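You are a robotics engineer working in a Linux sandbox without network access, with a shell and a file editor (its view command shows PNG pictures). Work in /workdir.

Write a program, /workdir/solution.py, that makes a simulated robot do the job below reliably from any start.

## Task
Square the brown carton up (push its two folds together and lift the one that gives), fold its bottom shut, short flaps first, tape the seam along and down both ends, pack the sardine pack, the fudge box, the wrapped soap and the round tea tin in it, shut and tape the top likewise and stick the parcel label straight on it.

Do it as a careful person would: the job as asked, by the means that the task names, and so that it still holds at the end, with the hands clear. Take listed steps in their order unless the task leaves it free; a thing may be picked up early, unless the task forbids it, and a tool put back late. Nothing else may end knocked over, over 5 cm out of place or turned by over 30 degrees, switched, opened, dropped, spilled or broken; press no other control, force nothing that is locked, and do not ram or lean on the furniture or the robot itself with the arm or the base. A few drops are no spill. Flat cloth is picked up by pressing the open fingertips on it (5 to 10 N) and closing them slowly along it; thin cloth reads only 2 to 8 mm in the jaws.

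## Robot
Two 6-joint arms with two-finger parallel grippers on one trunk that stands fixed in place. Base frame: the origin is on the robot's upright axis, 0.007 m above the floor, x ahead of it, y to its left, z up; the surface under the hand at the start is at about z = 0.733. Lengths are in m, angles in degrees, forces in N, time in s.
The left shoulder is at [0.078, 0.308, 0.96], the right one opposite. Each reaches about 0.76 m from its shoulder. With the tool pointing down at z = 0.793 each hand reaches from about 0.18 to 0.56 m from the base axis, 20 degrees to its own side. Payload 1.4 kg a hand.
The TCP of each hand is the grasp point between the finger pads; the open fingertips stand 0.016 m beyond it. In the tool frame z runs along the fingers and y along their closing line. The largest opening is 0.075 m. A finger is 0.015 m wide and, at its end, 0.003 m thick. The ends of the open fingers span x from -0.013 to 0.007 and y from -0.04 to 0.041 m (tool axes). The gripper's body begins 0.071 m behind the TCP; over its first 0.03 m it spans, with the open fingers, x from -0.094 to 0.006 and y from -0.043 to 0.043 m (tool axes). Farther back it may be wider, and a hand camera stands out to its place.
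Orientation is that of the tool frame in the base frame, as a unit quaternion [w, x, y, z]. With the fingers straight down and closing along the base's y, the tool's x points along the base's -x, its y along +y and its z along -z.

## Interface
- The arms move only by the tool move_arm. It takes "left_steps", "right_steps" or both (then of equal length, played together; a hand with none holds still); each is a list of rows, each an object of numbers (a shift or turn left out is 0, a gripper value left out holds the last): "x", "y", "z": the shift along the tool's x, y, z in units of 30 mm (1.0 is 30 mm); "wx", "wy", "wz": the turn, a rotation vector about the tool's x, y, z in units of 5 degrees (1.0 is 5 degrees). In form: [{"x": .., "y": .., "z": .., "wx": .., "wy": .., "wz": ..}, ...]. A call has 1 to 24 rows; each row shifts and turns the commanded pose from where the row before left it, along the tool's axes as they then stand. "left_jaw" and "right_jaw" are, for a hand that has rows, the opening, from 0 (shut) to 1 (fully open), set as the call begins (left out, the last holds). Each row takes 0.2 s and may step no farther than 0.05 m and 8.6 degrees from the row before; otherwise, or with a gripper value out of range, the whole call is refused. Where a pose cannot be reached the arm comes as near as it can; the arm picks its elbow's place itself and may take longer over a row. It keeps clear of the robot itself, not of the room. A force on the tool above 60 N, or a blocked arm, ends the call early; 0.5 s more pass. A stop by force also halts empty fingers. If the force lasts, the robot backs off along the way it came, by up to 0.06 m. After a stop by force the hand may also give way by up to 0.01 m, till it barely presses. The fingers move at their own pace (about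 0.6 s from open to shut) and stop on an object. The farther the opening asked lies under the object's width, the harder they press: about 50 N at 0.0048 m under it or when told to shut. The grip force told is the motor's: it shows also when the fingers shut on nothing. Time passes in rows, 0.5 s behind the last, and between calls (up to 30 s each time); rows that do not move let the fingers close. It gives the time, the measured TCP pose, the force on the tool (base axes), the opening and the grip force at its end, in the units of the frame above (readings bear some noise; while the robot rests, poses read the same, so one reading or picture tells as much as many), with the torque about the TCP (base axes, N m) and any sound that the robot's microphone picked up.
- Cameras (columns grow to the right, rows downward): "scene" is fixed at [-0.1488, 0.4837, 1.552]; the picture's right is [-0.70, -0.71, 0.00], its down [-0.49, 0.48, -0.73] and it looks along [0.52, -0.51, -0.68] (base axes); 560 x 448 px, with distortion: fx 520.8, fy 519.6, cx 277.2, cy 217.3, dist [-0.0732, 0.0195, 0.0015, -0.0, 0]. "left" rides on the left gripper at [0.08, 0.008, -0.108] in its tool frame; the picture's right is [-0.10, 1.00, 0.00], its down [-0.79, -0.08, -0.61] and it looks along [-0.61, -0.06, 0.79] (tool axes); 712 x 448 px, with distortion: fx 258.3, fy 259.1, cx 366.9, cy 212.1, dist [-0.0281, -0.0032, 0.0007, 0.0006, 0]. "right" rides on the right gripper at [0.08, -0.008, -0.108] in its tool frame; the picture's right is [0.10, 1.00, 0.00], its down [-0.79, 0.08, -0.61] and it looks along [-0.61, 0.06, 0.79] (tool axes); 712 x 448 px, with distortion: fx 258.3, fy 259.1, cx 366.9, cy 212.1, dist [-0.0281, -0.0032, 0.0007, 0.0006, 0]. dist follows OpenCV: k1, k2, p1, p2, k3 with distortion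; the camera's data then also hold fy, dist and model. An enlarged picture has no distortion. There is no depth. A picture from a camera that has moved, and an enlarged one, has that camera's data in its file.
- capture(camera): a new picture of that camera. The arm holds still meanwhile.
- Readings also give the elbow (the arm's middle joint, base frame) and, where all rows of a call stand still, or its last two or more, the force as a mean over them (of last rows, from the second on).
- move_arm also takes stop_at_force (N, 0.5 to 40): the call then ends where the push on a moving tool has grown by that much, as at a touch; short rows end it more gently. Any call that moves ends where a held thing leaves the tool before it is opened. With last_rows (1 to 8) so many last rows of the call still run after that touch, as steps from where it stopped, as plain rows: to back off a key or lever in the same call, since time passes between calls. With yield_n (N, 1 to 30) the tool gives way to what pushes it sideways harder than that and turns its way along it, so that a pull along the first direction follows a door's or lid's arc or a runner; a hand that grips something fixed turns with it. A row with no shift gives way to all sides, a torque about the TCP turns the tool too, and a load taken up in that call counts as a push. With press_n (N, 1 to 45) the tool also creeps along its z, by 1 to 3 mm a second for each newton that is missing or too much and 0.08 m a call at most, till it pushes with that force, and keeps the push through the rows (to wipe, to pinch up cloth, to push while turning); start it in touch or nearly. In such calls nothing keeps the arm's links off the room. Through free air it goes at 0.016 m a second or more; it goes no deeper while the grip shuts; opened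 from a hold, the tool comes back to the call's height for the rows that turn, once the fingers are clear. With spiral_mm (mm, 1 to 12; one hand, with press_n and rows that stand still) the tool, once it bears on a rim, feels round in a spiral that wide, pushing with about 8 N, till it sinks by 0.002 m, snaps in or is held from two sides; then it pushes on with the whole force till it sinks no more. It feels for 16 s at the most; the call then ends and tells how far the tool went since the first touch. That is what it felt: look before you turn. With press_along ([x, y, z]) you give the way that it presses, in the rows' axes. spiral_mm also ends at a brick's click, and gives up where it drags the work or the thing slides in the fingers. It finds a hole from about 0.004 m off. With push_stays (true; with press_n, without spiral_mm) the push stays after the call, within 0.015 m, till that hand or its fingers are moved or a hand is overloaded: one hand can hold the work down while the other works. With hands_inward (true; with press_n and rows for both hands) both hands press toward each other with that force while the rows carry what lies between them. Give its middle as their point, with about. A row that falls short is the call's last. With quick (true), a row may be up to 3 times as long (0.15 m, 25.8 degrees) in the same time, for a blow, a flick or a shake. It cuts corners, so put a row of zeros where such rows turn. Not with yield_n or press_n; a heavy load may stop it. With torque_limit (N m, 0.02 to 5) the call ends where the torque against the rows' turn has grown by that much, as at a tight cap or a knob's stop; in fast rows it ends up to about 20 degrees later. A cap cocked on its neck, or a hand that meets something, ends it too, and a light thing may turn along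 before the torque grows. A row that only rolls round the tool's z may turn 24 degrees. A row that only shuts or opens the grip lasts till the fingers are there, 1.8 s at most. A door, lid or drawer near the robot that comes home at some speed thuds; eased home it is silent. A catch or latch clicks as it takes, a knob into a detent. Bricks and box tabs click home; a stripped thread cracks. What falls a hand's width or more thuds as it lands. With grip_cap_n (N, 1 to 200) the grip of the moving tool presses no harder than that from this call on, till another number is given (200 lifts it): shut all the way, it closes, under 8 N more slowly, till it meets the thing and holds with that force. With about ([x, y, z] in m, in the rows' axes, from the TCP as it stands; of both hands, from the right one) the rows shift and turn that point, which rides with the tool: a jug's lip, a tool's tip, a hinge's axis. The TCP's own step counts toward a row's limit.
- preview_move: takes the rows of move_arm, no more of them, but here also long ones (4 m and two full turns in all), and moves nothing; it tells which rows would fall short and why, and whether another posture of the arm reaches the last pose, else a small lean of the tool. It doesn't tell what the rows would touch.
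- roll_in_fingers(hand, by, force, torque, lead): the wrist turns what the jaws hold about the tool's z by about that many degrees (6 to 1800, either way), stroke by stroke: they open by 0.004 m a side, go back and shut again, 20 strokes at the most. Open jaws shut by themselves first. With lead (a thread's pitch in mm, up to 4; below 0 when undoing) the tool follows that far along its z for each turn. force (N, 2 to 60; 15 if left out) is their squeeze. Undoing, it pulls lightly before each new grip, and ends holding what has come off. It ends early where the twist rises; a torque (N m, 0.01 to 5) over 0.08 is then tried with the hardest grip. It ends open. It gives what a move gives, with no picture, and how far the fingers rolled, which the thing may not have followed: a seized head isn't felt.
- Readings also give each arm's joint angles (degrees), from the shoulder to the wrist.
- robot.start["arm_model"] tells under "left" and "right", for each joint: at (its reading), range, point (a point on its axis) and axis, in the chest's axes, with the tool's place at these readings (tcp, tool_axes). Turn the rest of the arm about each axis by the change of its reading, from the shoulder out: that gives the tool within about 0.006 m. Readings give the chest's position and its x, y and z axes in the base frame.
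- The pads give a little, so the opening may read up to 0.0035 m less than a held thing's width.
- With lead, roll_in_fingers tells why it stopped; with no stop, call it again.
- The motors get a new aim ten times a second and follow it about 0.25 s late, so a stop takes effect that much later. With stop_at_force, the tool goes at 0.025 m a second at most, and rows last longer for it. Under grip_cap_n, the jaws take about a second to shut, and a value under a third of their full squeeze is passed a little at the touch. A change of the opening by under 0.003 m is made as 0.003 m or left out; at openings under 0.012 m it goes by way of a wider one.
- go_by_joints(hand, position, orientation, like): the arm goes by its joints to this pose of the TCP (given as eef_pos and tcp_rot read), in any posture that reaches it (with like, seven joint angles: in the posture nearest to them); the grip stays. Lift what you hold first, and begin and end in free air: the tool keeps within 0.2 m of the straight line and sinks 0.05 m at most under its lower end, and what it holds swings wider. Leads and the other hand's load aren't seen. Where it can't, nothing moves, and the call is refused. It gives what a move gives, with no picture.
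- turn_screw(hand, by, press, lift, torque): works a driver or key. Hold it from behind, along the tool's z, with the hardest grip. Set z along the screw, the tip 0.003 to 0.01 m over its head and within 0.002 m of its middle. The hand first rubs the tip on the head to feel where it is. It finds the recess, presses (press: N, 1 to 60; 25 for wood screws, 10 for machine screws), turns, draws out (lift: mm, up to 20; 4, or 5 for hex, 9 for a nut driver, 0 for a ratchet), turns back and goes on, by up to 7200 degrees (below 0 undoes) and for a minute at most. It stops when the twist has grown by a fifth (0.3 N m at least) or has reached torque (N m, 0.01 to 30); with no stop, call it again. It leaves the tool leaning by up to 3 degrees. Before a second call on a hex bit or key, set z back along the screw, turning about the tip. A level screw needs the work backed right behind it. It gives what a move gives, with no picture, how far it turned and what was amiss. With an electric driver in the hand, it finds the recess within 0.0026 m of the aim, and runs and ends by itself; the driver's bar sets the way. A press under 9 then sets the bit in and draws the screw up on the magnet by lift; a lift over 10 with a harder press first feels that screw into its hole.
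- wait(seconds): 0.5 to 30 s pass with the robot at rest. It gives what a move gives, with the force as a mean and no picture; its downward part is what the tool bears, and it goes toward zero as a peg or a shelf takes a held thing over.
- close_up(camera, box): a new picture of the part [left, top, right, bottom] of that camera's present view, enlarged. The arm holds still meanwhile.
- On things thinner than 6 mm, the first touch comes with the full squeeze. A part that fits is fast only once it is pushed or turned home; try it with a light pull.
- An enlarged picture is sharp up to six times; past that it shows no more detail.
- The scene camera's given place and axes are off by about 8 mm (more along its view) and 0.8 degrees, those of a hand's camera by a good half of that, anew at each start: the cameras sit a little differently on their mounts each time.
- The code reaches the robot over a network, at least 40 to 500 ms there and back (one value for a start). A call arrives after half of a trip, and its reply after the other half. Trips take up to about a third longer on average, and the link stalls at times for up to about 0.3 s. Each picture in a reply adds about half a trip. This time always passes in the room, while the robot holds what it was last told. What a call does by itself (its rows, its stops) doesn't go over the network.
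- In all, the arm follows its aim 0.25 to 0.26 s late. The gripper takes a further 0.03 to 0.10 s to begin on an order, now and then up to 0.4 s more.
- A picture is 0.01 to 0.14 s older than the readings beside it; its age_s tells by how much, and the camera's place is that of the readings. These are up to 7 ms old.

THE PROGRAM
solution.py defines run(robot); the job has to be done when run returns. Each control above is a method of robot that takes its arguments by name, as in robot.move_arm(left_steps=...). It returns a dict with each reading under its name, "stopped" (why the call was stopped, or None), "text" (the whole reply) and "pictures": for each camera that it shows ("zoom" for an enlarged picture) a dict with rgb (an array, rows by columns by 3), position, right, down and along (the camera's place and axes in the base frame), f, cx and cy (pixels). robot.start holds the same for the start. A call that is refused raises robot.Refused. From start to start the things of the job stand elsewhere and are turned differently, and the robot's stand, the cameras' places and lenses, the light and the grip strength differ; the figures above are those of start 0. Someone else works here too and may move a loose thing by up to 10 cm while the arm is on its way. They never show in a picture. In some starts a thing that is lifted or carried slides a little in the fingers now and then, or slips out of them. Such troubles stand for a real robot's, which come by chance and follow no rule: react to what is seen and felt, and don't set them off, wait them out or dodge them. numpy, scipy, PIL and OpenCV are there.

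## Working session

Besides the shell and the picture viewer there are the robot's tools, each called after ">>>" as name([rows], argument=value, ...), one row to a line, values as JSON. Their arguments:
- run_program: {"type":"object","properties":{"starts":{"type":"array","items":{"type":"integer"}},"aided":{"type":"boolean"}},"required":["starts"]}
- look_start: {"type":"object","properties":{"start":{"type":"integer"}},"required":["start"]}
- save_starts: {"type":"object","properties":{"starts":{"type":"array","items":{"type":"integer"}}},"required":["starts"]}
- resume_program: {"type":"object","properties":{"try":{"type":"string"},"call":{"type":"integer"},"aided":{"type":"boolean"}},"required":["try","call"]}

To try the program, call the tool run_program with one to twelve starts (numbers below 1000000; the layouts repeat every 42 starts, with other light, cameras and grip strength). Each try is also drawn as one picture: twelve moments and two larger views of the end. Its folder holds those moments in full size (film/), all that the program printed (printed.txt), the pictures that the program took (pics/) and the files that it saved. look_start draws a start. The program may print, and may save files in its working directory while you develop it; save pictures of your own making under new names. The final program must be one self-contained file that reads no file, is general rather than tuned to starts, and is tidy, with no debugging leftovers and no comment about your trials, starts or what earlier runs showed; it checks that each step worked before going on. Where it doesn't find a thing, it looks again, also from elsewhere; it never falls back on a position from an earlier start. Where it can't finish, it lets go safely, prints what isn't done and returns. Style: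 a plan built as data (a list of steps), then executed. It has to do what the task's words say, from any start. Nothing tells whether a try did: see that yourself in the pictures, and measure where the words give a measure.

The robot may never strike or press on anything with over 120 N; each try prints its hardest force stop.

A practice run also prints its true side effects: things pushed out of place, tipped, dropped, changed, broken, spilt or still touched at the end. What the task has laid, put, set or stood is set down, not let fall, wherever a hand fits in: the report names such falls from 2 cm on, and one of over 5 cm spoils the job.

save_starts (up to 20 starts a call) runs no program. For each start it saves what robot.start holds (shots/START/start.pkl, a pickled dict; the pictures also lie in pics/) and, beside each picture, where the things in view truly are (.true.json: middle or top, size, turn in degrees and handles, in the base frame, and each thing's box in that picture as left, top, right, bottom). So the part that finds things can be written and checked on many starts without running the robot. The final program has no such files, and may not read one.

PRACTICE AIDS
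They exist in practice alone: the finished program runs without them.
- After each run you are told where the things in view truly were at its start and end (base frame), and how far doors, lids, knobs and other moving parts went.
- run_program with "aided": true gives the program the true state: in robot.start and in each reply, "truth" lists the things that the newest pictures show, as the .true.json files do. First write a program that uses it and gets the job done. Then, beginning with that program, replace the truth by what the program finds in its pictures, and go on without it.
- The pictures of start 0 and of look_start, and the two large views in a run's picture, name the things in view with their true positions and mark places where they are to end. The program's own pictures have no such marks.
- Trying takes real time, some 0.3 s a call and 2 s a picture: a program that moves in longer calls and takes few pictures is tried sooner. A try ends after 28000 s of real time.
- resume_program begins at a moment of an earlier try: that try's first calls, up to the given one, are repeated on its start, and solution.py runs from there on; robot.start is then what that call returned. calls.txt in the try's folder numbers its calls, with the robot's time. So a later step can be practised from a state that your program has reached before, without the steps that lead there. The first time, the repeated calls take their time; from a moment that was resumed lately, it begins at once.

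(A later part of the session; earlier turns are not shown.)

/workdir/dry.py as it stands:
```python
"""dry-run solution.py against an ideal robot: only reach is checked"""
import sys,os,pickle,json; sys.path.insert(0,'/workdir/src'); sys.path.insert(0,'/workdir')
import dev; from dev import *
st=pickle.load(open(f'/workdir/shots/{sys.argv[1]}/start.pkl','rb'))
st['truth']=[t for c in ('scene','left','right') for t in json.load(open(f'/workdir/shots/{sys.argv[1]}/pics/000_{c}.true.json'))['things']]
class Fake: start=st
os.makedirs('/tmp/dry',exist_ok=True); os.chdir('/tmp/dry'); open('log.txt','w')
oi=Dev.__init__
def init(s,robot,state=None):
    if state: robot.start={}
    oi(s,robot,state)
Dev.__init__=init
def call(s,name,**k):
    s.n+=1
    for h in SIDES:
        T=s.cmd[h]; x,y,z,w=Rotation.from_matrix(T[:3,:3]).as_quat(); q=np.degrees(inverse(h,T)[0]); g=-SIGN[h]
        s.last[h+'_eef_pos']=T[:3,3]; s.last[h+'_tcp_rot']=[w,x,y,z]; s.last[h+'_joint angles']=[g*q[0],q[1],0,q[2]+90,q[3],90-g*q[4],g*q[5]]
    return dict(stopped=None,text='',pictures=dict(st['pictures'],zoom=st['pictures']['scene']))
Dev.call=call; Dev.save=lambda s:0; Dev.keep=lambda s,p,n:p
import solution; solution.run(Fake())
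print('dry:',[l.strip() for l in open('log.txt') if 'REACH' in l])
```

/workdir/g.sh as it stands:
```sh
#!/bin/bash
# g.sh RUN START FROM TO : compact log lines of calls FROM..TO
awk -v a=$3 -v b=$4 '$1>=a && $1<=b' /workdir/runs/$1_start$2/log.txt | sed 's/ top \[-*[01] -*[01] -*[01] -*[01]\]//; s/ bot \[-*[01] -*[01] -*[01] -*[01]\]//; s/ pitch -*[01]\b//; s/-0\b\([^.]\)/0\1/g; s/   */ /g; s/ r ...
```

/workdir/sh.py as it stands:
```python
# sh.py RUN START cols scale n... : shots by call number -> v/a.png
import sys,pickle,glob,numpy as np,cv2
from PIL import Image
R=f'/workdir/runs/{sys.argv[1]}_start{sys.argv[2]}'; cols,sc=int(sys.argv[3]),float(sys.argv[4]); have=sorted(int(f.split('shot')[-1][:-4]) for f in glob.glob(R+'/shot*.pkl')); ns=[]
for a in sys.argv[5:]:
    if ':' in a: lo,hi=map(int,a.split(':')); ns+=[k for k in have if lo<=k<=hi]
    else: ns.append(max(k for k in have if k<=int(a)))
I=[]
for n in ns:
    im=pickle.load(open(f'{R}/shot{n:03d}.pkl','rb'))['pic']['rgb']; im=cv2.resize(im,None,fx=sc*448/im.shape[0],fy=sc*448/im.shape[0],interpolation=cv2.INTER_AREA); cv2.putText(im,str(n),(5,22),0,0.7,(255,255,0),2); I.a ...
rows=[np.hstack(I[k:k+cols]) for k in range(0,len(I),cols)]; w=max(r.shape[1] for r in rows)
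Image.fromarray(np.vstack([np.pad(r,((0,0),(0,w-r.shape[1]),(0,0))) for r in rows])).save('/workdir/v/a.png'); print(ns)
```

```bash
cd /workdir; cat t/dry.py; sed -n 150,235p p/closer.py; W=200 ./g.sh 092 10 345 392
```

```text
from common import *
from survey import *
import copy
LAY=pickle.load(open('/workdir/t/lay.pkl','rb')); st=pickle.load(open('/workdir/shots/9/start.pkl','rb'))
def make(cls,n):
    class Fake:
        start=st; Refused=KeyError; t=0
        def move_arm(s,**k):
            s.t+=.7+.2*max([len(b) for a,b in k.items() if 'steps' in a]+[0]); r=dict(j.reply,stopped=None,text='',time=s.t)
            for h in SIDES:
                T=AS_READ[h].forward(j.aim[h]); r[h+'_eef_pos']=T[:3,3]; r[h+'_tcp_rot']=np.roll(Rotation.from_matrix(T[:3,:3]).as_quat(),1)
                if h+'_jaw' in k: r[h+'_grip_width']=max(k[h+'_jaw']*.075,getattr(j,'fake_width',.003))
            return r
        wait=move_arm
    class Dry(cls):
        def shoot(s,*a,**k): pass
        look=shoot
        def watch(s,*g,**k):
            if g: s.things['carton']=g[0]
            return s.carton
        def close_look(s,side,name): j.fake_width=2*GOODS[name][1][1] if name in GOODS else .022; return True
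        def review(s): pass
        def check_held(s,side): pass
        def pinch(s,*a): j.fake_width=.003; cls.pinch(s,*a)
    j=Dry(Fake()); j.table,j.things=copy.deepcopy(LAY[n]); j.home=dict(j.things)
    feet=corners([s for s in j.solids() if s.colour]); j.free=cv2.convexHull(feet[feet[:,2]<j.table+.02,:2].astype(np.float32))[:,0].astype(float)
    j.step_back(); return j
def from_ck(cls,path):
    j=make(cls,3)
    with open('/workdir/runs/'+path,'rb') as f: pickle.load(f); d=pickle.load(f)[0]
    j.__dict__.update(d); return j
def replay(cls,run,n,count=3):
    """A job in the state of the last checkpoint before call n, with the readings and the last pictures of call n; its real watch() is j.real_watch."""
    import harness,os,types
    ck=[f for f in sorted(glob.glob(f'/workdir/runs/{run}/ck*.pkl')) if int(f[-8:-4])<=n][-1]
    j=from_ck(cls,ck[14:]); shots=[]
    for k in range(n-count+1,n+1):
        d=pickle.load(open(f'/workdir/runs/{run}/shot{k:03d}.pkl','rb')); r=j.reply=d['last']; p=d['pic']
        cam=min(SIDES,key=lambda s:np.linalg.norm(np.array(r[s+'_eef_pos'])-p['position'])); cam=cam if np.linalg.norm(np.array(r[cam+'_eef_pos'])-p['position'])<.2 else 'scene'
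        shots.append(j.snapshot(cam,p))
    j.restart(*SIDES); harness.H.T=d['T']; harness.H.job=j; j.true=harness.true_carton()
    j.look=lambda *a,**k:[j.view(s) for s in shots]; j.real_watch=types.MethodType(cls.watch,j); return j
                log("   crease", why(choice))  #D
                self.make_way(choice)
                self.pinch(carton, [choice])
                self.creep({choice.side: choice.poses[2:5]}, 0.003, 2, 4, speed=0.07, push={choice.side: -Z})
                self.wait(2)
                self.shoot("scene")  #D
                peek("truth", (mm(self.lag(choice.side)), self.effort(choice.side).round()))  #D
                self.move({choice.side: choice.poses[5]}, 0.07)
                self.things["carton"] = cartons[-1]
                self.let_go([choice])
        if flap_angles(self.watch(), SHORT, end).min() < 22:
            raise Failed("a short flap did not stay bent")

    def fold_short(self, attempt, end):
        """Fold the short flaps in, and on beyond shut, so that they spring back as little as may be."""
        carton = self.watch()
        if flap_angles(carton, SHORT, end).min() < 62:
            hinges, cartons, choices = self.short_strokes(carton, end, 132 if end == "bottom" else 116)
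            log("   short", why(*choices))  #D
            self.come_to(choices)
            self.check_still(carton)
            self.move({c.side: c.poses[1] for c in choices})
            self.creep({c.side: c.poses[2] for c in choices}, 0.003, 2, 4, speed=0.06)
            self.push_flaps(hinges, cartons, {c.side: c.poses[2:] for c in choices})
            self.wait(2)
            back = [n for n, c in enumerate(cartons, 2) if angle(c, hinges[0]) > 90][::-1]
            self.move({c.side: [*c.poses[back], self.drawn_back(c.side, c.poses[back[-1]], 0.11)] for c in choices})
            self.step_back()
            if flap_angles(self.watch(), SHORT, end).min() < 60 - 3 * attempt:
                raise Failed("the short flaps sprang back too far")

    def let_rise(self, hinge):
        """Take the right tip off a long flap, along the way on which that springs back."""
        rise = np.array([(0.002, 0.017), (0.009, 0.033), (0.02, 0.05)]) @ [carton_plates(self.carton)[hinge[0]].pose[:3, 1], Z]
        self.bias["right"] = np.zeros(6)
        self.move({"right": self.hand("right")}, rest=1)
        self.move({"right": pose(rise) @ self.hand("right")}, 0.06)
        self.things["carton"] = bent(self.carton, {hinge: spring_back(90)})
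        self.move({"right": self.drawn_back("right", self.hand("right"), 0.04)})

    def shut_long(self, hinge, held):
        """Fold a long flap, and leave the right tip on it. That tip may be holding the other one down at first."""
        carton = self.carton
        choices, after = self.long_bend(carton, hinge, held and self.joints("right"))
        log("   long", hinge, why(*choices))  #D
        if choices:
            pinch = choices[0]
            if not held:
                self.make_way(pinch)
            self.pinch(carton, [pinch])
            for bridge in choices[1:]:
                self.come_to([bridge])
                self.creep({"right": bridge.poses[1]}, 0.003, 3, 5, speed=0.07, push={"right": -2 * Z})
                self.creep({"left": pinch.poses[2:4]}, 0.004, 2, 5, speed=0.05, push={"left": -5 * Z})
                self.move({"right": bridge.poses[0]})
            self.creep({"left": pinch.poses[2 * len(choices):5]}, 0.004, 2, 5, speed=0.05, push={"left": -5 * Z})
            self.shoot("scene", corners(shape("carton", carton)))  #D
            peek("truth", ("bent", mm(self.opening("left")), mm(self.lag("left")), self.effort("left").round()))  #D
            self.things["carton"] = after
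        if held:
            self.let_rise(held)
        if angle(self.watch(free=()), hinge) < angle(after, hinge) - 14:
            raise Failed("a long flap did not bend")
        stroke, cartons = self.long_stroke(self.carton, hinge, self.joints("left"))
        self.come_to([stroke])
        self.move({"right": stroke.poses[1]})
        self.creep({"right": stroke.poses[2]}, 0.003, 2, 4, speed=0.06)
        if choices:
            self.move({"right": stroke.poses[2]}, rest=1, push={"right": -7 * Z})
            self.release("left", LOOSE)
            self.move({"left": self.hand("left") @ inv(pinch.poses[-2]) @ pinch.poses[-1]})
        self.push_flaps([hinge], cartons, {"right": stroke.poses[2:]})
        self.move({"right": stroke.poses[-1]}, rest=4, push={"right": -9 * Z})
        self.things["carton"] = bent(self.carton, {hinge: 90})

    def fold_long(self, attempt, end):
        """Fold the long flaps over the short ones."""
        carton = self.watch()
        if flap_angles(carton, LONG, end).min() < AJAR:
            first, second = min(([(wall, end) for wall in walls] for walls in (LONG, LONG[::-1])), key=lambda hinges: self.long_cost(carton, hinges))
            self.shut_long(first, None)
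            self.shut_long(second, first)
            self.let_rise(second)
            self.step_back()
            if flap_angles(self.watch(), LONG, end).min() < AJAR:
                raise Failed("the long flaps sprang back too far")
345 see 0.89/0.89 510 [409 -178 135] yaw 120 c 88 bot [31 1 31 2] ERR [2 -1 -1] -0.4
349 push 1 3.5 (([1 2 2] [1 -2 -2]) ([4 -1 5] [-1 3 -2]))
350 push 2 2.73 (([2 -1 -3] [1 -2 -3]) ([-4 6 -2] [-1 3 -4]))
352 (56 55) TRUE [410 -183 137] yaw 122 c 87 bot [53 0 47 0]
354 push 3 3.6 (([2 -1 -4] [1 -2 -5]) ([-2 6 0] [-2 3 -2]))
356 push 4 4.29 (([3 -2 -7] [1 -2 -6]) ([-2 8 -5] [-1 3 -5]))
358 (81 81) TRUE [409 -185 137] yaw 122 c 87 bot [77 -2 76 -2]
360 push 5 5.71 (([1 -2 9] [-1 1 -4]) ([-2 0 2] [0 1 -5]))
361 push 6 4.56 (([4 -3 9] [-1 2 -3]) ([-1 1 4] [0 1 -3]))
362 (107 106) TRUE [408 -180 137] yaw 123 c 89 bot [122 -2 114 -2]
363 push 7 3.2 (([3 -1 9] [-1 2 -1]) ([1 -1 -1] [1 0 -4]))
365 push 8 2.41 (([2 1 4] [-1 2 -1]) ([4 -1 2] [1 -1 -2]))
366 (132 132) TRUE [408 -180 137] yaw 123 c 89 bot [139 -2 133 -2]
373 see 0.82/0.82 546 [409 -181 135] yaw 122 c 89 bot [81 -3 78 1] ERR [2 -1 -2] -0.7 [0 1 -1 0 0 0 -1 0 2]
373 STEP 6 fold_short | sim 614 wall 730 cpu 81
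379 see 0.83/0.83 546 [409 -180 135] yaw 122 c 89 bot [81 -3 78 1] ERR [2 -1 -2] -0.7 [0 1 -1 0 0 0 -1 0 2]
379 long (front bottom) ((l 1.7) (right 4.86 margin 5 lack [0 0.9 0 0.9] q [5 27 -16 83 46 68]))
385 see 0.83/0.83 375 [410 -179 136] yaw 123 c 89 bot [81 -3 78 -1] ERR [2 0 0] -0.6
389 call move_arm None (right hand out of reach, approached as far as the arm can: row 4 (row 4: the arm can't take that pose from this posture; short by 0.014 m and 4.0 degr)
389 strain right:(131 140) 36
390 FAILED fold_long a pose was out of reach (fold_long:230 shut_long:201 come_to:177 go:171 play:163)
```

```bash
cd /workdir/t; cat rd.py; python3 rd.py 092 10 385 391 424; python3 rd.py 092 5 481 487;  python3 - <<'E'
import pickle
for r,n in (('10',391),('10',430),('5',487)):
    print(pickle.load(open(f'/workdir/runs/092_start{r}/shot{n}.pkl','rb'))['last']['text'][-600:])
E
grep -h "out of reach" ../runs/09[0-2]*/log.txt | cut -c1-260; sed -n 1,135p ../p/closer.py
```

```text
# rd.py RUN START n... : readings at shots
import sys; sys.path.insert(0,'/workdir/p')
from job import *
import pickle,glob
R=f'/workdir/runs/{sys.argv[1]}_start{sys.argv[2]}'; have=sorted(int(f.split('shot')[-1][:-4]) for f in glob.glob(R+'/shot*.pkl'))
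for a in sys.argv[3:]:
    n=max(k for k in have if k<=int(a)); d=pickle.load(open(f'{R}/shot{n:03d}.pkl','rb')); r=d['last']
    for s in SIDES:
        T=pose(r[s+'_eef_pos'],Rotation.from_quat(np.roll(r[s+'_tcp_rot'],-1)).as_matrix()); arm=Arm(s,d['trim'][TRIM_OF[s]]); q=AS_READ[s].inverse(T)[0]; T=arm.forward(q+arm.offsets)
        log(n,s[0],'tip',mm(apply(T,TIP)),'z',T[:3,2].round(2),'x',T[:3,0].round(2),'q',np.degrees(q).round(),'F',np.round(r[s+'_contact_force']),'w',mm(r[s+'_grip_width']),round(r[s+'_gripper_force']))
385 l tip [286 -145 1.05e+03] z [0.51 -0.79 -0.34] x [-0.2 0.28 -0.94] q [-65 2 23 -3 7 -4] F [-1 6 -1] w 50 0
385 r tip [241 -188 1.08e+03] z [0.48 0.6 -0.64] x [0.68 -0.72 -0.16] q [24 -56 34 62 22 -93] F [0 -4 3] w 0 45
391 l tip [294 -159 991] z [0.51 -0.8 -0.33] x [-0.18 0.28 -0.94] q [-65 9 29 -18 6 -2] F [-4 6 -0] w 2 58
391 r tip [209 -198 1.15e+03] z [0.6 0.68 -0.43] x [0.61 -0.73 -0.3] q [10 -62 24 67 36 -86] F [1 -0 1] w 0 45
424 l tip [288 -145 1.05e+03] z [0.49 -0.8 -0.34] x [-0.2 0.28 -0.94] q [-64 2 23 -4 4 -3] F [-1 6 -3] w 50 0
424 r tip [248 -185 1.08e+03] z [0.49 0.6 -0.64] x [0.68 -0.72 -0.15] q [25 -54 33 61 21 -92] F [3 -2 4] w 0 44
481 l tip [311 -186 1.05e+03] z [0.43 -0.83 -0.35] x [-0.2 0.29 -0.94] q [-63 12 11 -3 -1 1] F [2 -2 -1] w 50 0
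481 r tip [167 -168 1.16e+03] z [0.55 0.49 -0.67] x [-0.4 0.87 0.3] q [22 -53 13 81 15 101] F [3 -1 -2] w 0 37
487 l tip [315 -199 996] z [0.43 -0.84 -0.34] x [-0.19 0.29 -0.94] q [-63 18 17 -15 -0 1] F [-2 3 0] w 2 53
487 r tip [174 -152 1.28e+03] z [0.66 0.62 -0.41] x [-0.6 0.77 0.2] q [-6 -42 -11 84 45 78] F [0 -1 4] w 0 37
 6.0, -0.3]
left_moment: [-0.25, 0.0, 0.13]
left_grip_width: 0.0025
left_gripper_force: 57.8
left_joint angles: [64.6, 8.9, 0.0, 119.4, -18.2, 96.2, 2.4]
left_elbow: [0.0861, 0.245, 1.221]
right_eef_pos: [0.1934, -0.213, 1.1677]
right_tcp_rot: [-0.546, 0.713, -0.429, 0.089]
right_contact_force: [0.9, -0.2, 0.7]
right_moment: [-0.01, 0.06, 0.08]
right_grip_width: 0.0
right_gripper_force: 45.0
right_joint angles: [9.4, -62.0, 0.0, 113.7, 67.1, 53.3, -86.5]
right_elbow: [-0.1498, -0.3349, 1.0839]
chest position: [0.0001, 0.0, 0.9602]
chest axes: [[1.0, 0.0, 0.0], [0.0, 1.0, 0.0], [0.0, 0.0, 1.0]]
3, -0.7]
left_moment: [-0.13, -0.13, -0.02]
left_grip_width: 0.0025
left_gripper_force: 58.0
left_joint angles: [63.8, 8.9, 0.0, 119.4, -17.7, 94.5, 2.8]
left_elbow: [0.0871, 0.2451, 1.2211]
right_eef_pos: [0.1954, -0.2152, 1.1752]
right_tcp_rot: [-0.553, 0.702, -0.439, 0.092]
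right_contact_force: [0.8, 0.3, -1.0]
right_moment: [-0.04, 0.03, 0.13]
right_grip_width: 0.0
right_gripper_force: 44.5
right_joint angles: [7.1, -61.2, 0.0, 112.3, 67.0, 52.1, -85.5]
right_elbow: [-0.15, -0.326, 1.0871]
chest position: [0.0001, 0.0, 0.9602]
chest axes: [[1.0, 0.0, 0.0], [0.0, 1.0, 0.0], [0.0, 0.0, 1.0]]
, 2.8, 0.0]
left_moment: [-0.06, -0.08, -0.08]
left_grip_width: 0.0025
left_gripper_force: 53.0
left_joint angles: [62.9, 17.6, 0.0, 106.9, -15.2, 89.8, -1.3]
left_elbow: [0.105, 0.211, 1.212]
right_eef_pos: [0.1518, -0.1612, 1.2956]
right_tcp_rot: [0.172, 0.4, 0.724, 0.535]
right_contact_force: [0.0, -1.3, 4.5]
right_moment: [-0.01, 0.07, 0.14]
right_grip_width: 0.0
right_gripper_force: 36.6
right_joint angles: [-5.1, -42.2, 0.0, 79.4, 83.6, 46.0, 78.5]
right_elbow: [-0.0971, -0.2862, 1.1559]
chest position: [-0.0002, -0.0, 0.96]
chest axes: [[1.0, 0.0, 0.0], [0.0, 1.0, 0.0], [0.0, 0.0, 1.0]]
409   call move_arm None (right hand out of reach, approached as far as the arm can: row 3 (row 3: the arm can't take that pose from this posture; short by 0.024 m and 7.0 degr)
410 FAILED fold_long a pose was out of reach (fold_long:230 shut_long:201 come_to:173 go:168 play:163)
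389   call move_arm None (right hand out of reach, approached as far as the arm can: row 4 (row 4: the arm can't take that pose from this posture; short by 0.014 m and 4.0 degr)
390 FAILED fold_long a pose was out of reach (fold_long:230 shut_long:201 come_to:177 go:171 play:163)
428   call move_arm None (right hand out of reach, approached as far as the arm can: row 3 (row 3: joint 4 at its end (1 is at the shoulder); short by 0.008 m and 2.0 degrees))
429 FAILED fold_long a pose was out of reach (fold_long:230 shut_long:201 come_to:177 go:171 play:163)
485   call move_arm None (right hand out of reach, approached as far as the arm can: row 8 (row 8: joint 4 at its end (1 is at the shoulder); short by 0.025 m and 2.0 degrees))
486 FAILED fold_long a pose was out of reach (fold_long:230 shut_long:201 come_to:177 go:171 play:163)
from former import *

# ---------------------------------------------------------------- folding the flaps shut

# What it usually takes at a fingertip to fold a flap, and the most that is tried.
SHORT_FORCES, LONG_FORCES = (3.5, 9), (6.5, 14)

# A long flap keeps the short ones down when it is half shut. Two that are no more than ajar can be pressed shut with one open hand.
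HALF_SHUT, AJAR = 50, 40

# The middle of the fingers' slanting backs, in the tool frame.
BACKS = np.array([-0.048, 0, -0.0235])


def spring_back(most):
    """The angle at which a flap comes to rest after it was folded this far."""
    return 0.66 * (most - 12)


def seam_frame(carton):
    """A level frame in the middle of the upper end's shut face, with x along the seam towards the robot's left."""
    along = unit(carton.pose[:3, 0] * [1, 1, 0])
    middle = np.mean([carton_plates(carton)[wall].pose[:3, 3] for wall in WALLS], 0) + (HEIGHT + CARD) / 2 * Z
    return pose(middle, axes(Z, along * np.sign(along @ [-0.5, 0.87, 0])))


def touching(plate, points, turns):
    """Tool poses with the shut tips at points on a plate, backed off till the hand just touches it; and by how far."""
    balls, poses = np.vstack(hand_parts(0)), tip_at(apply(plate.pose, points), turns)
    local = carry(inv(plate.pose) @ poses, balls)
    over = (np.abs(local[..., 0]) < plate.half[0] + 0.004) & (np.abs(local[..., 2]) < plate.half[2] + 0.006)
    back = np.where(over, plate.half[1] + balls[:, 3] - local[..., 1], 0).max(-1)
    return pose(back[..., None] * plate.pose[:3, 1]) @ poses, back


class Closer(Former):
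    """Folds an end of the carton shut."""

    def stroke(self, side, hinge, cartons, turns, spots, prefer, others, swept=()):
        """The best way for a hand to come to a flap and push it through the carton's states, while the other arm takes these postures.

        Of the turns, one is picked for the stroke's second half, and then another to begin with."""
        plates = [carton_plates(carton) for carton in cartons]
        flaps, solids, count = [P.pop(hinge) for P in plates], self.solids("carton"), len(cartons)
        plates[-1].update(enumerate(swept))

        def stages_for(numbers, runs, spots):
            poses, backs = zip(*[touching(flaps[n], spots, R) for n, R in zip(numbers, runs)])
            stages = [Stage(P, 0, solids, list(plates[n].values()), other=others[n]) for n, P in zip(numbers, poses)]
            return stages, (np.array(backs) ** 2).mean(0) / 0.015 ** 2

        stages, cost = stages_for(range(count // 2 + 1, count), [turns] * count, spots)
        best = self.choose(side, stages, prefer + cost).index
        swing = logm(turns[best].T @ turns)
        near = np.flatnonzero((np.linalg.norm(swing, axis=1) < 1) & (spots == spots[best]).all(1))
        shares = np.clip(1.2 - 1.2 * np.arange(count) / (count // 2 + 1), 0, 1)
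        stages, cost = stages_for(range(count), [turns[best] @ expm(share * swing[near]) for share in shares], spots[best])
        outward = flaps[0].pose[:3, 1]
        coming = [Stage(pose(0.03 * outward + 0.05 * Z) @ stages[0].poses, 0, solids + shape("carton", cartons[0]), other=others[0]),
                  stages[0]._replace(poses=pose(0.015 * outward) @ stages[0].poses)]
        return self.choose(side, coming + stages, 0.5 * (prefer[near] + prefer[best]) + cost + (swing[near] ** 2).sum(1))

    def short_strokes(self, carton, end, most):
        """The hands push the short flaps towards each other at their middles, which leaves the carton square and in place."""
        along, plates = seam_frame(carton)[:3, 0], carton_plates(carton)
        hinges = [(wall, end) for wall in sorted(SHORT, key=lambda wall: -plates[wall].pose[:3, 3] @ along)]
        cartons = [bent(carton, dict(zip(hinges, pair))) for pair in np.linspace([angle(carton, hinge) for hinge in hinges], most, 9)]
        choices, others, spots = [], [None] * 9, np.tile((0.06 - FLAP / 2) * Z, (len(ANY_TURN), 1))
        for side, hinge in zip(SIDES, hinges):
            choices.append(self.stroke(side, hinge, cartons, ANY_TURN, spots, np.zeros(len(spots)), others))
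            others = self.arms[side].inverse(choices[-1].poses[2:])[0]
        return hinges, cartons, choices

    def bridge(self, carton, hinge, others):
        """The right hand's way to hold both short flaps down with its fingers' slanting backs, while the left one bends a long flap."""
        S = seam_frame(carton)
        aside = -carton_plates(carton)[hinge[0]].pose[:3, 1]
        lean, twist, off = grid(range(-12, 13, 4), range(-20, 21, 4), (0.014, 0.02, 0.026, 0.032, 0.038)).T
        turns = S[:3, :3] @ rot(Z, 180 + twist) @ rot(X, lean) @ rot(Y, 225)
        down = pose(S[:3, 3] + off[:, None] * aside - 0.001 * Z - turns @ BACKS, turns)
        held = carton_plates(bent(carton, {hinge: HALF_SHUT}))
        stages = [Stage(P, 0, self.solids("carton"), [held[wall, hinge[1]] for wall in LONG], other=q) for q in others for P in (pose(0.1 * Z) @ down, down)]
        return self.choose("right", stages, (twist / 30) ** 2 + (lean / 25) ** 2)

    def long_bend(self, carton, hinge, waiting=None):
        """How the left hand bends a long flap in its jaws, which doesn't shove the carton as a push would; and the carton then.

        The right hand holds the short flaps down, unless it is waiting in the given posture on the other long flap."""
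        carton = bent(carton, {(wall, hinge[1]): 90 for wall in SHORT})
        if angle(carton, hinge) > AJAR - 8:
            return [], carton
        cartons = [bent(carton, {hinge: a}) for a in (*np.linspace(angle(carton, hinge), HALF_SHUT, 3), HALF_SHUT + 21)]
        if flap_angles(carton, LONG, hinge[1]).max() > 20:
            return [self.pinch_for("left", hinge, cartons, [waiting] * 5, slip_out=True)], cartons[-1]
        waiting = self.arms["right"].inverse(self.bridge(carton, hinge, [None]).poses[1])[0]
        pinch = self.pinch_for("left", hinge, cartons, [waiting] * 4, slip_out=True)
        return [pinch, self.bridge(carton, hinge, self.arms["left"].inverse(pinch.poses[[1, 3]])[0])], cartons[-1]

    def long_stroke(self, carton, hinge, other=None):
        """The right tip's way to shut a bent long flap, leaving room for the other one to follow; and the carton's states."""
        cartons, along = [bent(carton, {hinge: a}) for a in np.linspace(angle(carton, hinge), 91, 3)], seam_frame(carton)[:3, 0]
        turns, off = np.tile(ANY_TURN, (3, 1, 1)), np.repeat([0.01, -0.015, -0.04], len(ANY_TURN))
        spots = np.outer(off * np.sign(carton_plates(carton)[hinge].pose[:3, 0] @ along), X) + (0.064 - FLAP / 2) * Z
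        prefer, facing = 8 * np.maximum(0, 0.4 - turns[:, :, 2] @ along) ** 2 + ((off + 0.02) / 0.05) ** 2, (LONG[hinge[0] == LONG[0]], hinge[1])
        swept = [carton_plates(bent(carton, {facing: a}))[facing] for a in (35, 55, 75) if a > angle(carton, facing)]
        return self.stroke("right", hinge, cartons, turns, spots, prefer, [other, None, None], swept), cartons

    def long_cost(self, carton, hinges):
        """What it costs to fold the long flaps in this order. One that is bent already should come first."""
        cost, waiting = max(0, angle(carton, hinges[1]) - angle(carton, hinges[0]) - 5) / 2, None
        for hinge in hinges:
            choices, carton = self.long_bend(carton, hinge, waiting)
            stroke, (*_, carton) = self.long_stroke(carton, hinge)
            cost, waiting = cost + sum(choice.cost for choice in choices + [stroke]), self.arms["right"].inverse(stroke.poses[-1])[0]
        return cost

    def push_flaps(self, hinges, cartons, ways):
        """Take the hands along their ways, a pose for each state of the carton, and push as hard as their flaps need.

        Short flaps wedge between the long ones if the carton isn't quite square; they square it when the push is taken off."""
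        hinges, short = dict(zip(ways, hinges)), hinges[0][0] in SHORT
        force, most = SHORT_FORCES if short else LONG_FORCES
        for n, carton in enumerate(cartons[1:], 1):
            inward = {side: -carton_plates(carton)[hinge].pose[:3, 1] for side, hinge in hinges.items()}
            for _ in range(5):
                self.creep({side: way[n] for side, way in ways.items()}, 0.005, 2, 6, inward, speed=0.06, push={side: force * inward[side] for side in ways})
                behind = np.mean([self.lag(side) @ inward[side] for side in ways])
                log("     push", n, force, [(mm(self.lag(k)), self.effort(k).round()) for k in ways])  #D
                force = np.clip(force + 200 * behind, 2, most)
                if short and behind > 0.004:
                    self.ease(*ways)
                if behind < (0.003 if carton is cartons[-1] else 0.008):
                    rest = {hinge: max(spring_back(angle(carton, hinge)), angle(self.carton, hinge)) for hinge in hinges.values()}
                    self.things["carton"] = bent(self.carton, rest)
                    break
```

```bash
cd /workdir; W=200 ./g.sh 092 10 637 720; python3 sh.py 092 10 3 0.7 682:684; cat p/survey.py | sed -n 1,137p
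```

```text
637 see 0.82/0.82 547 [409 -188 136] yaw 128 c 89 bot [88 43 89 52] ERR [3 -1 -1] -0.6 [0 1 0 0 0 -1 2 0 -1]
637 STEP 8 set_for_taping | sim 973 wall 1136 cpu 148
640 seen tin 0.52/0.62 97 [229 29 23] -168 ERR [0 -2 3] 0 [-0.06]
640 pick tape gun ((r 0.1))
644 seen tape gun 0.61/0.61 197 [698 -625 29] 1 ERR [2 -4 0] -0.3 []
650 gripped tape gun 22 22 58.2
651 lifted 22 58.1
654 held tape gun 0.597 206 [-2 -1 -2] [-1 0 1] (ERR [3 -2 2] roller [4 -5 4])
654 put tape gun ((r 0.1)) [489 -540 770]
658 down 16 [-2 0 -10] [0 0 -1]
659 down 0 [2 0 -1] [0 0 -1]
662 pick tape gun ((r 0.1))
668 seen tape gun 0.75/0.75 141 [647 -439 29] 41 ERR [2 -2 1] -0.7 []
672 gripped tape gun 22 22 57.9
673 lifted 22 58.2
676 held tape gun 0.562 89 [-1 0 0] [0 -2 0] (ERR [3 0 3] roller [5 -3 -3])
679 see 0.78/0.78 316 [409 -188 136] yaw 128 c 88 top [1 0 0 2] bot [89 43 88 52] ERR [4 -2 -1] -0.4
679 tape ((r 0) (l 0.2) (left 2.67 margin 11 lack [0 0.5 0.5 0.5 0.5 0.5 0.5 0.5 0.5 0.5 0.5] q [-31 59 -43 26 -60 -35]))
681 HEARD (thud)
681 call move_arm stopped in row 5 (right hand): the held thing left the tool; the commanded pose is now the measured one ()
681 FAILED tape stopped in row 5 (right hand): the held thing left the tool; the commanded pose is now the measured one (tape:134 come_to:177 go:171 play:158)
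684 at failure TRUE [385 -160 137] yaw 127 c 88 bot [89 41 89 53]
695 see 0.82/0.82 572 [387 -162 136] yaw 126 c 88 top [2 0 0 1] bot [89 43 89 52] ERR [2 -2 -1] -0.5
698 pick tape gun ((r 1.7))
703 seen tape gun 0.11/0.33 244 [698 -427 31] 97 ERR [63 -2 3] -24 []
706 seen tape gun 0.25/0.37 161 [616 -444 29] 117 ERR [-19 -18 1] -4.4 []
709 seen tape gun 0.21/0.31 272 [596 -452 29] 121 ERR [-39 -26 1] 0.2 []
712 seen tape gun 0.18/0.30 194 [613 -447 29] 117 ERR [-22 -21 1] -4.2 []
715 seen tape gun 0.18/0.30 196 [614 -447 29] 116 ERR [-21 -21 1] -4.6 []
715 FAILED tape the tape gun is nowhere in sight (tape:130 take_gun:49 take:105 close_look:44 hunt:137)
718 at failure TRUE [385 -160 137] yaw 127 c 88 bot [89 41 89 53]
[682, 683, 684]
from planner import *

# ---------------------------------------------------------------- finding the things

BENCH = (0.12, 0.92, -0.95, 0.6)
SEEN = 0.3


class Surveyor(Planner):
    """Finds the things, and uses the flat carton to true up the arms and the cameras."""

    def __init__(self, robot):
        super().__init__(robot)
        self.home, self.free = {}, None

    def blockers(self, *but):
        """All that may hide something from a camera, besides the arms."""
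        held = [moved(self.hand(side), shape(load.name, load.thing)) for side, load in self.load.items() if load.name not in (None, *but)]
        return sum(held, TRUNK[:1] + self.solids(*but))

    def look(self, cameras=CAMERAS, around=None):
        return [self.view(self.shoot(camera, around)) for camera in cameras]

    def calibration_poses(self, side, middle, count):
        """Postures that see the flat carton and between them tell most about the arm's trim."""
        poses = viewpoints(side, middle, (0.3, 0.38, 0.46), (40, 52, 64, 78))
        Q, margin = self.arms[side].inverse(poses)
        Q = Q[(margin > 10) & (np.abs(Q[:, 4]) < 1.2) & (poses[:, 2, 3] > self.table + 0.16) & (poses[:, 0, 3] > 0.15)]
        Q = Q[self.cramp(side, Q, Stage(None, OPEN, self.solids(), other=self.joints(OTHER[side])), 0.05).max(-1) == 0]
        Q = Q[::len(Q) // 150 + 1]
        effects = np.array([trim_effect(Shot(side, None, {side: q}, None), self.trim) / np.repeat([0.002, 0.006], 3)[:, None] for q in Q])
        known, chosen = np.diag(TRIM_SPREAD ** -2), []
        for _ in range(count if len(Q) else 0):
            options = known + np.swapaxes(effects, 1, 2) @ effects
            n = np.argmax(np.linalg.slogdet(options)[1])
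            known, effects[n] = options[n], 0
            chosen.append(Q[n])
        return chosen

    def solve_trim(self, shots):
        """Set the trim, the flat carton's pose and the table's height so that the shots agree. Gives the share that do."""
        carton, first_table = self.things["carton"], self.table
        for spans in ((45, 20, 12, 6, 4), (12, 6, 4)):
            solids, measures = shape("carton", carton), []
            for shot in shots:
                view = self.view(shot)
                view.doubt = np.linalg.cholesky(view.doubt @ view.doubt.T + np.diag(np.repeat([0.008, 0.02], 3) ** 2))
                result = fit([view], lambda _: solids, [0], [1], self.blockers("carton"), spans=spans)
                peek("fit", "carton", [view], result.eyes, solids, result.match) if len(spans) == 3 else None  #D
                if result.match > 0.55 and result.count > 50:
                    firmness = result.grasp[0] + np.linalg.inv(view.doubt @ view.doubt.T)
                    measures.append((shot, inv(carton.pose) @ result.eyes[0], np.linalg.inv(firmness) + np.diag(np.repeat([0.001, 0.003], 3) ** 2)))
            if len(measures) < len(shots) / 2:
                return 0.0
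            scales = [np.linalg.inv(np.linalg.cholesky(doubt)) for _, _, doubt in measures]

            def placed(v):
                return pose(carton.pose[:3, 3] + v[-4:-1], rot(Z, v[-1]) @ carton.pose[:3, :3])

            def misses(v):
                rows = np.array([S @ offset(trimmed_eye(shot, v), placed(v) @ eye) for S, (shot, eye, _) in zip(scales, measures)])
                return np.r_[v[:-4] / TRIM_SPREAD, (rows / (1 + (rows ** 2).sum(1, keepdims=True) / 12) ** 0.35).ravel()]

            solution = least_squares(misses, np.r_[self.trim, np.zeros(4)], x_scale=np.r_[TRIM_SPREAD, 0.01, 0.01, 0.01, 1], ftol=1e-3)
            self.set_trim(solution.x[:-4], np.linalg.inv(solution.jac[:, :-4].T @ solution.jac[:, :-4]))
            self.table += solution.x[-2]
            self.things["carton"] = carton = carton._replace(pose=placed(solution.x))
        self.things["leaflet"] = Thing(pose((self.table - first_table) * Z) @ self.things["leaflet"].pose)
        log("trim", mm(self.trim), "table", mm(self.table), "chi", (solution.fun[len(TRIM_SPREAD):].reshape(-1, 6) ** 2).sum(1).round(), len(shots))  #D
        return ((solution.fun[len(TRIM_SPREAD):].reshape(-1, 6) ** 2).sum(1) < 12).sum() / len(shots)

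    def overview(self, attempt):
        """Raise both hands, look over the bench, and give the three shots."""
        target = np.array([0.45, (-0.2, -0.35, -0.05)[attempt % 3], self.table])
        for side in SIDES:
            self.lookout(side, target, 0.55, 0.25 - 0.1 * (attempt % 2))
        shots = [self.shoot(camera) for camera in CAMERAS]
        for shot in shots:
            self.greys[shot.camera].append(View(shot.picture, pose(), None).grey)
        return shots

    def calibrate(self, attempt):
        self.set_trim(0 * TRIM_SPREAD, np.diag(TRIM_SPREAD ** 2))
        self.things, self.aim = {}, {side: self.joints(side) for side in SIDES}
        shots = self.overview(attempt)
        views = [self.view(shot) for shot in shots]
        seen = search("carton", views, stances("carton", self.table), BENCH, self.blockers(), lift=0.008)
        peek("seen", self, "carton", views, seen)  #D
        level, B = stances("carton", self.table)[0], seen.thing.pose
        carton = level._replace(pose=pose(B[:3, 3], rot(Z, heading(B[:3, 0])) @ level.pose[:3, :3]))
        around = corners(shape("carton", carton))
        stand = search_leaflet(views, around[:, 2].min(), around.mean(0), self.blockers())
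        peek("seen", self, "leaflet", views, stand)  #D
        if min(seen.score, stand.score) < SEEN:
            raise Failed("the flat carton or its leaflet is not in sight")
        self.table, self.things = around[:, 2].min(), {"carton": carton, "leaflet": stand.thing}
        shots.append(self.shoot("scene", around))
        for side in SIDES:
            rest = self.arms[side].forward(self.aim[side])
            left = self.calibration_poses(side, around.mean(0), 8)
            while left:
                q = left.pop(int(np.argmin(np.linalg.norm(left - self.aim[side], axis=1))))
                self.go(side, self.arms[side].forward(q))
                shots.append(self.shoot(side))
                self.greys[side].append(View(shots[-1].picture, pose(), None).grey)
            self.go(side, rest)
        shots += [self.shoot("scene", around), self.shoot("left")]
        if self.solve_trim(shots) < 0.75:
            raise Failed("the pictures of the flat carton disagree")
        self.aim = {side: self.aim[side] + self.arms[side].offsets for side in SIDES}
        self.survey([self.view(shot) for shot in shots[:3] + shots[3::2]])

    def survey(self, views):
        """Find all the things, and take the part of the table that they span as the room to work in."""
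        self.things["leaflet"] = refit("leaflet", views, self.things["leaflet"], self.blockers("leaflet")).thing
        for name in ("feeder", "tape gun", *GOODS):
            seen = search(name, views[:3] + views[4:-1], stances(name, self.table), BENCH, self.blockers(name))
            seen = refit(name, views, seen.thing, self.blockers(name), spans=(12, 6, 4))
            peek("seen", self, name, views, seen)  #D
            self.things[name] = seen.thing if seen.score > SEEN else self.hunt(name)
            for view in views:
                view.shares.clear()
        self.home = dict(self.things)
        feet = corners([solid for solid in self.solids() if solid.colour])
        self.free = cv2.convexHull(feet[feet[:, 2] < self.table + 0.02, :2].astype(np.float32))[:, 0].astype(float)

    def hunt(self, name):
        """Look for a thing all over the bench, from one place after another."""
        for y in (0.1, -0.6, -0.25, 0.35):
            side = SIDES[y < 0]
            self.lookout(side, np.array([0.42, y, self.table]), 0.4, -1)
            views = self.look((side, "scene"))
            seen = search(name, views, stances(name, self.table), BENCH, self.blockers(name))
            peek("seen", self, name, views, seen)  #D
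            if seen.score > SEEN:
                return seen.thing
        raise Failed(f"the {name} is nowhere in sight")
```

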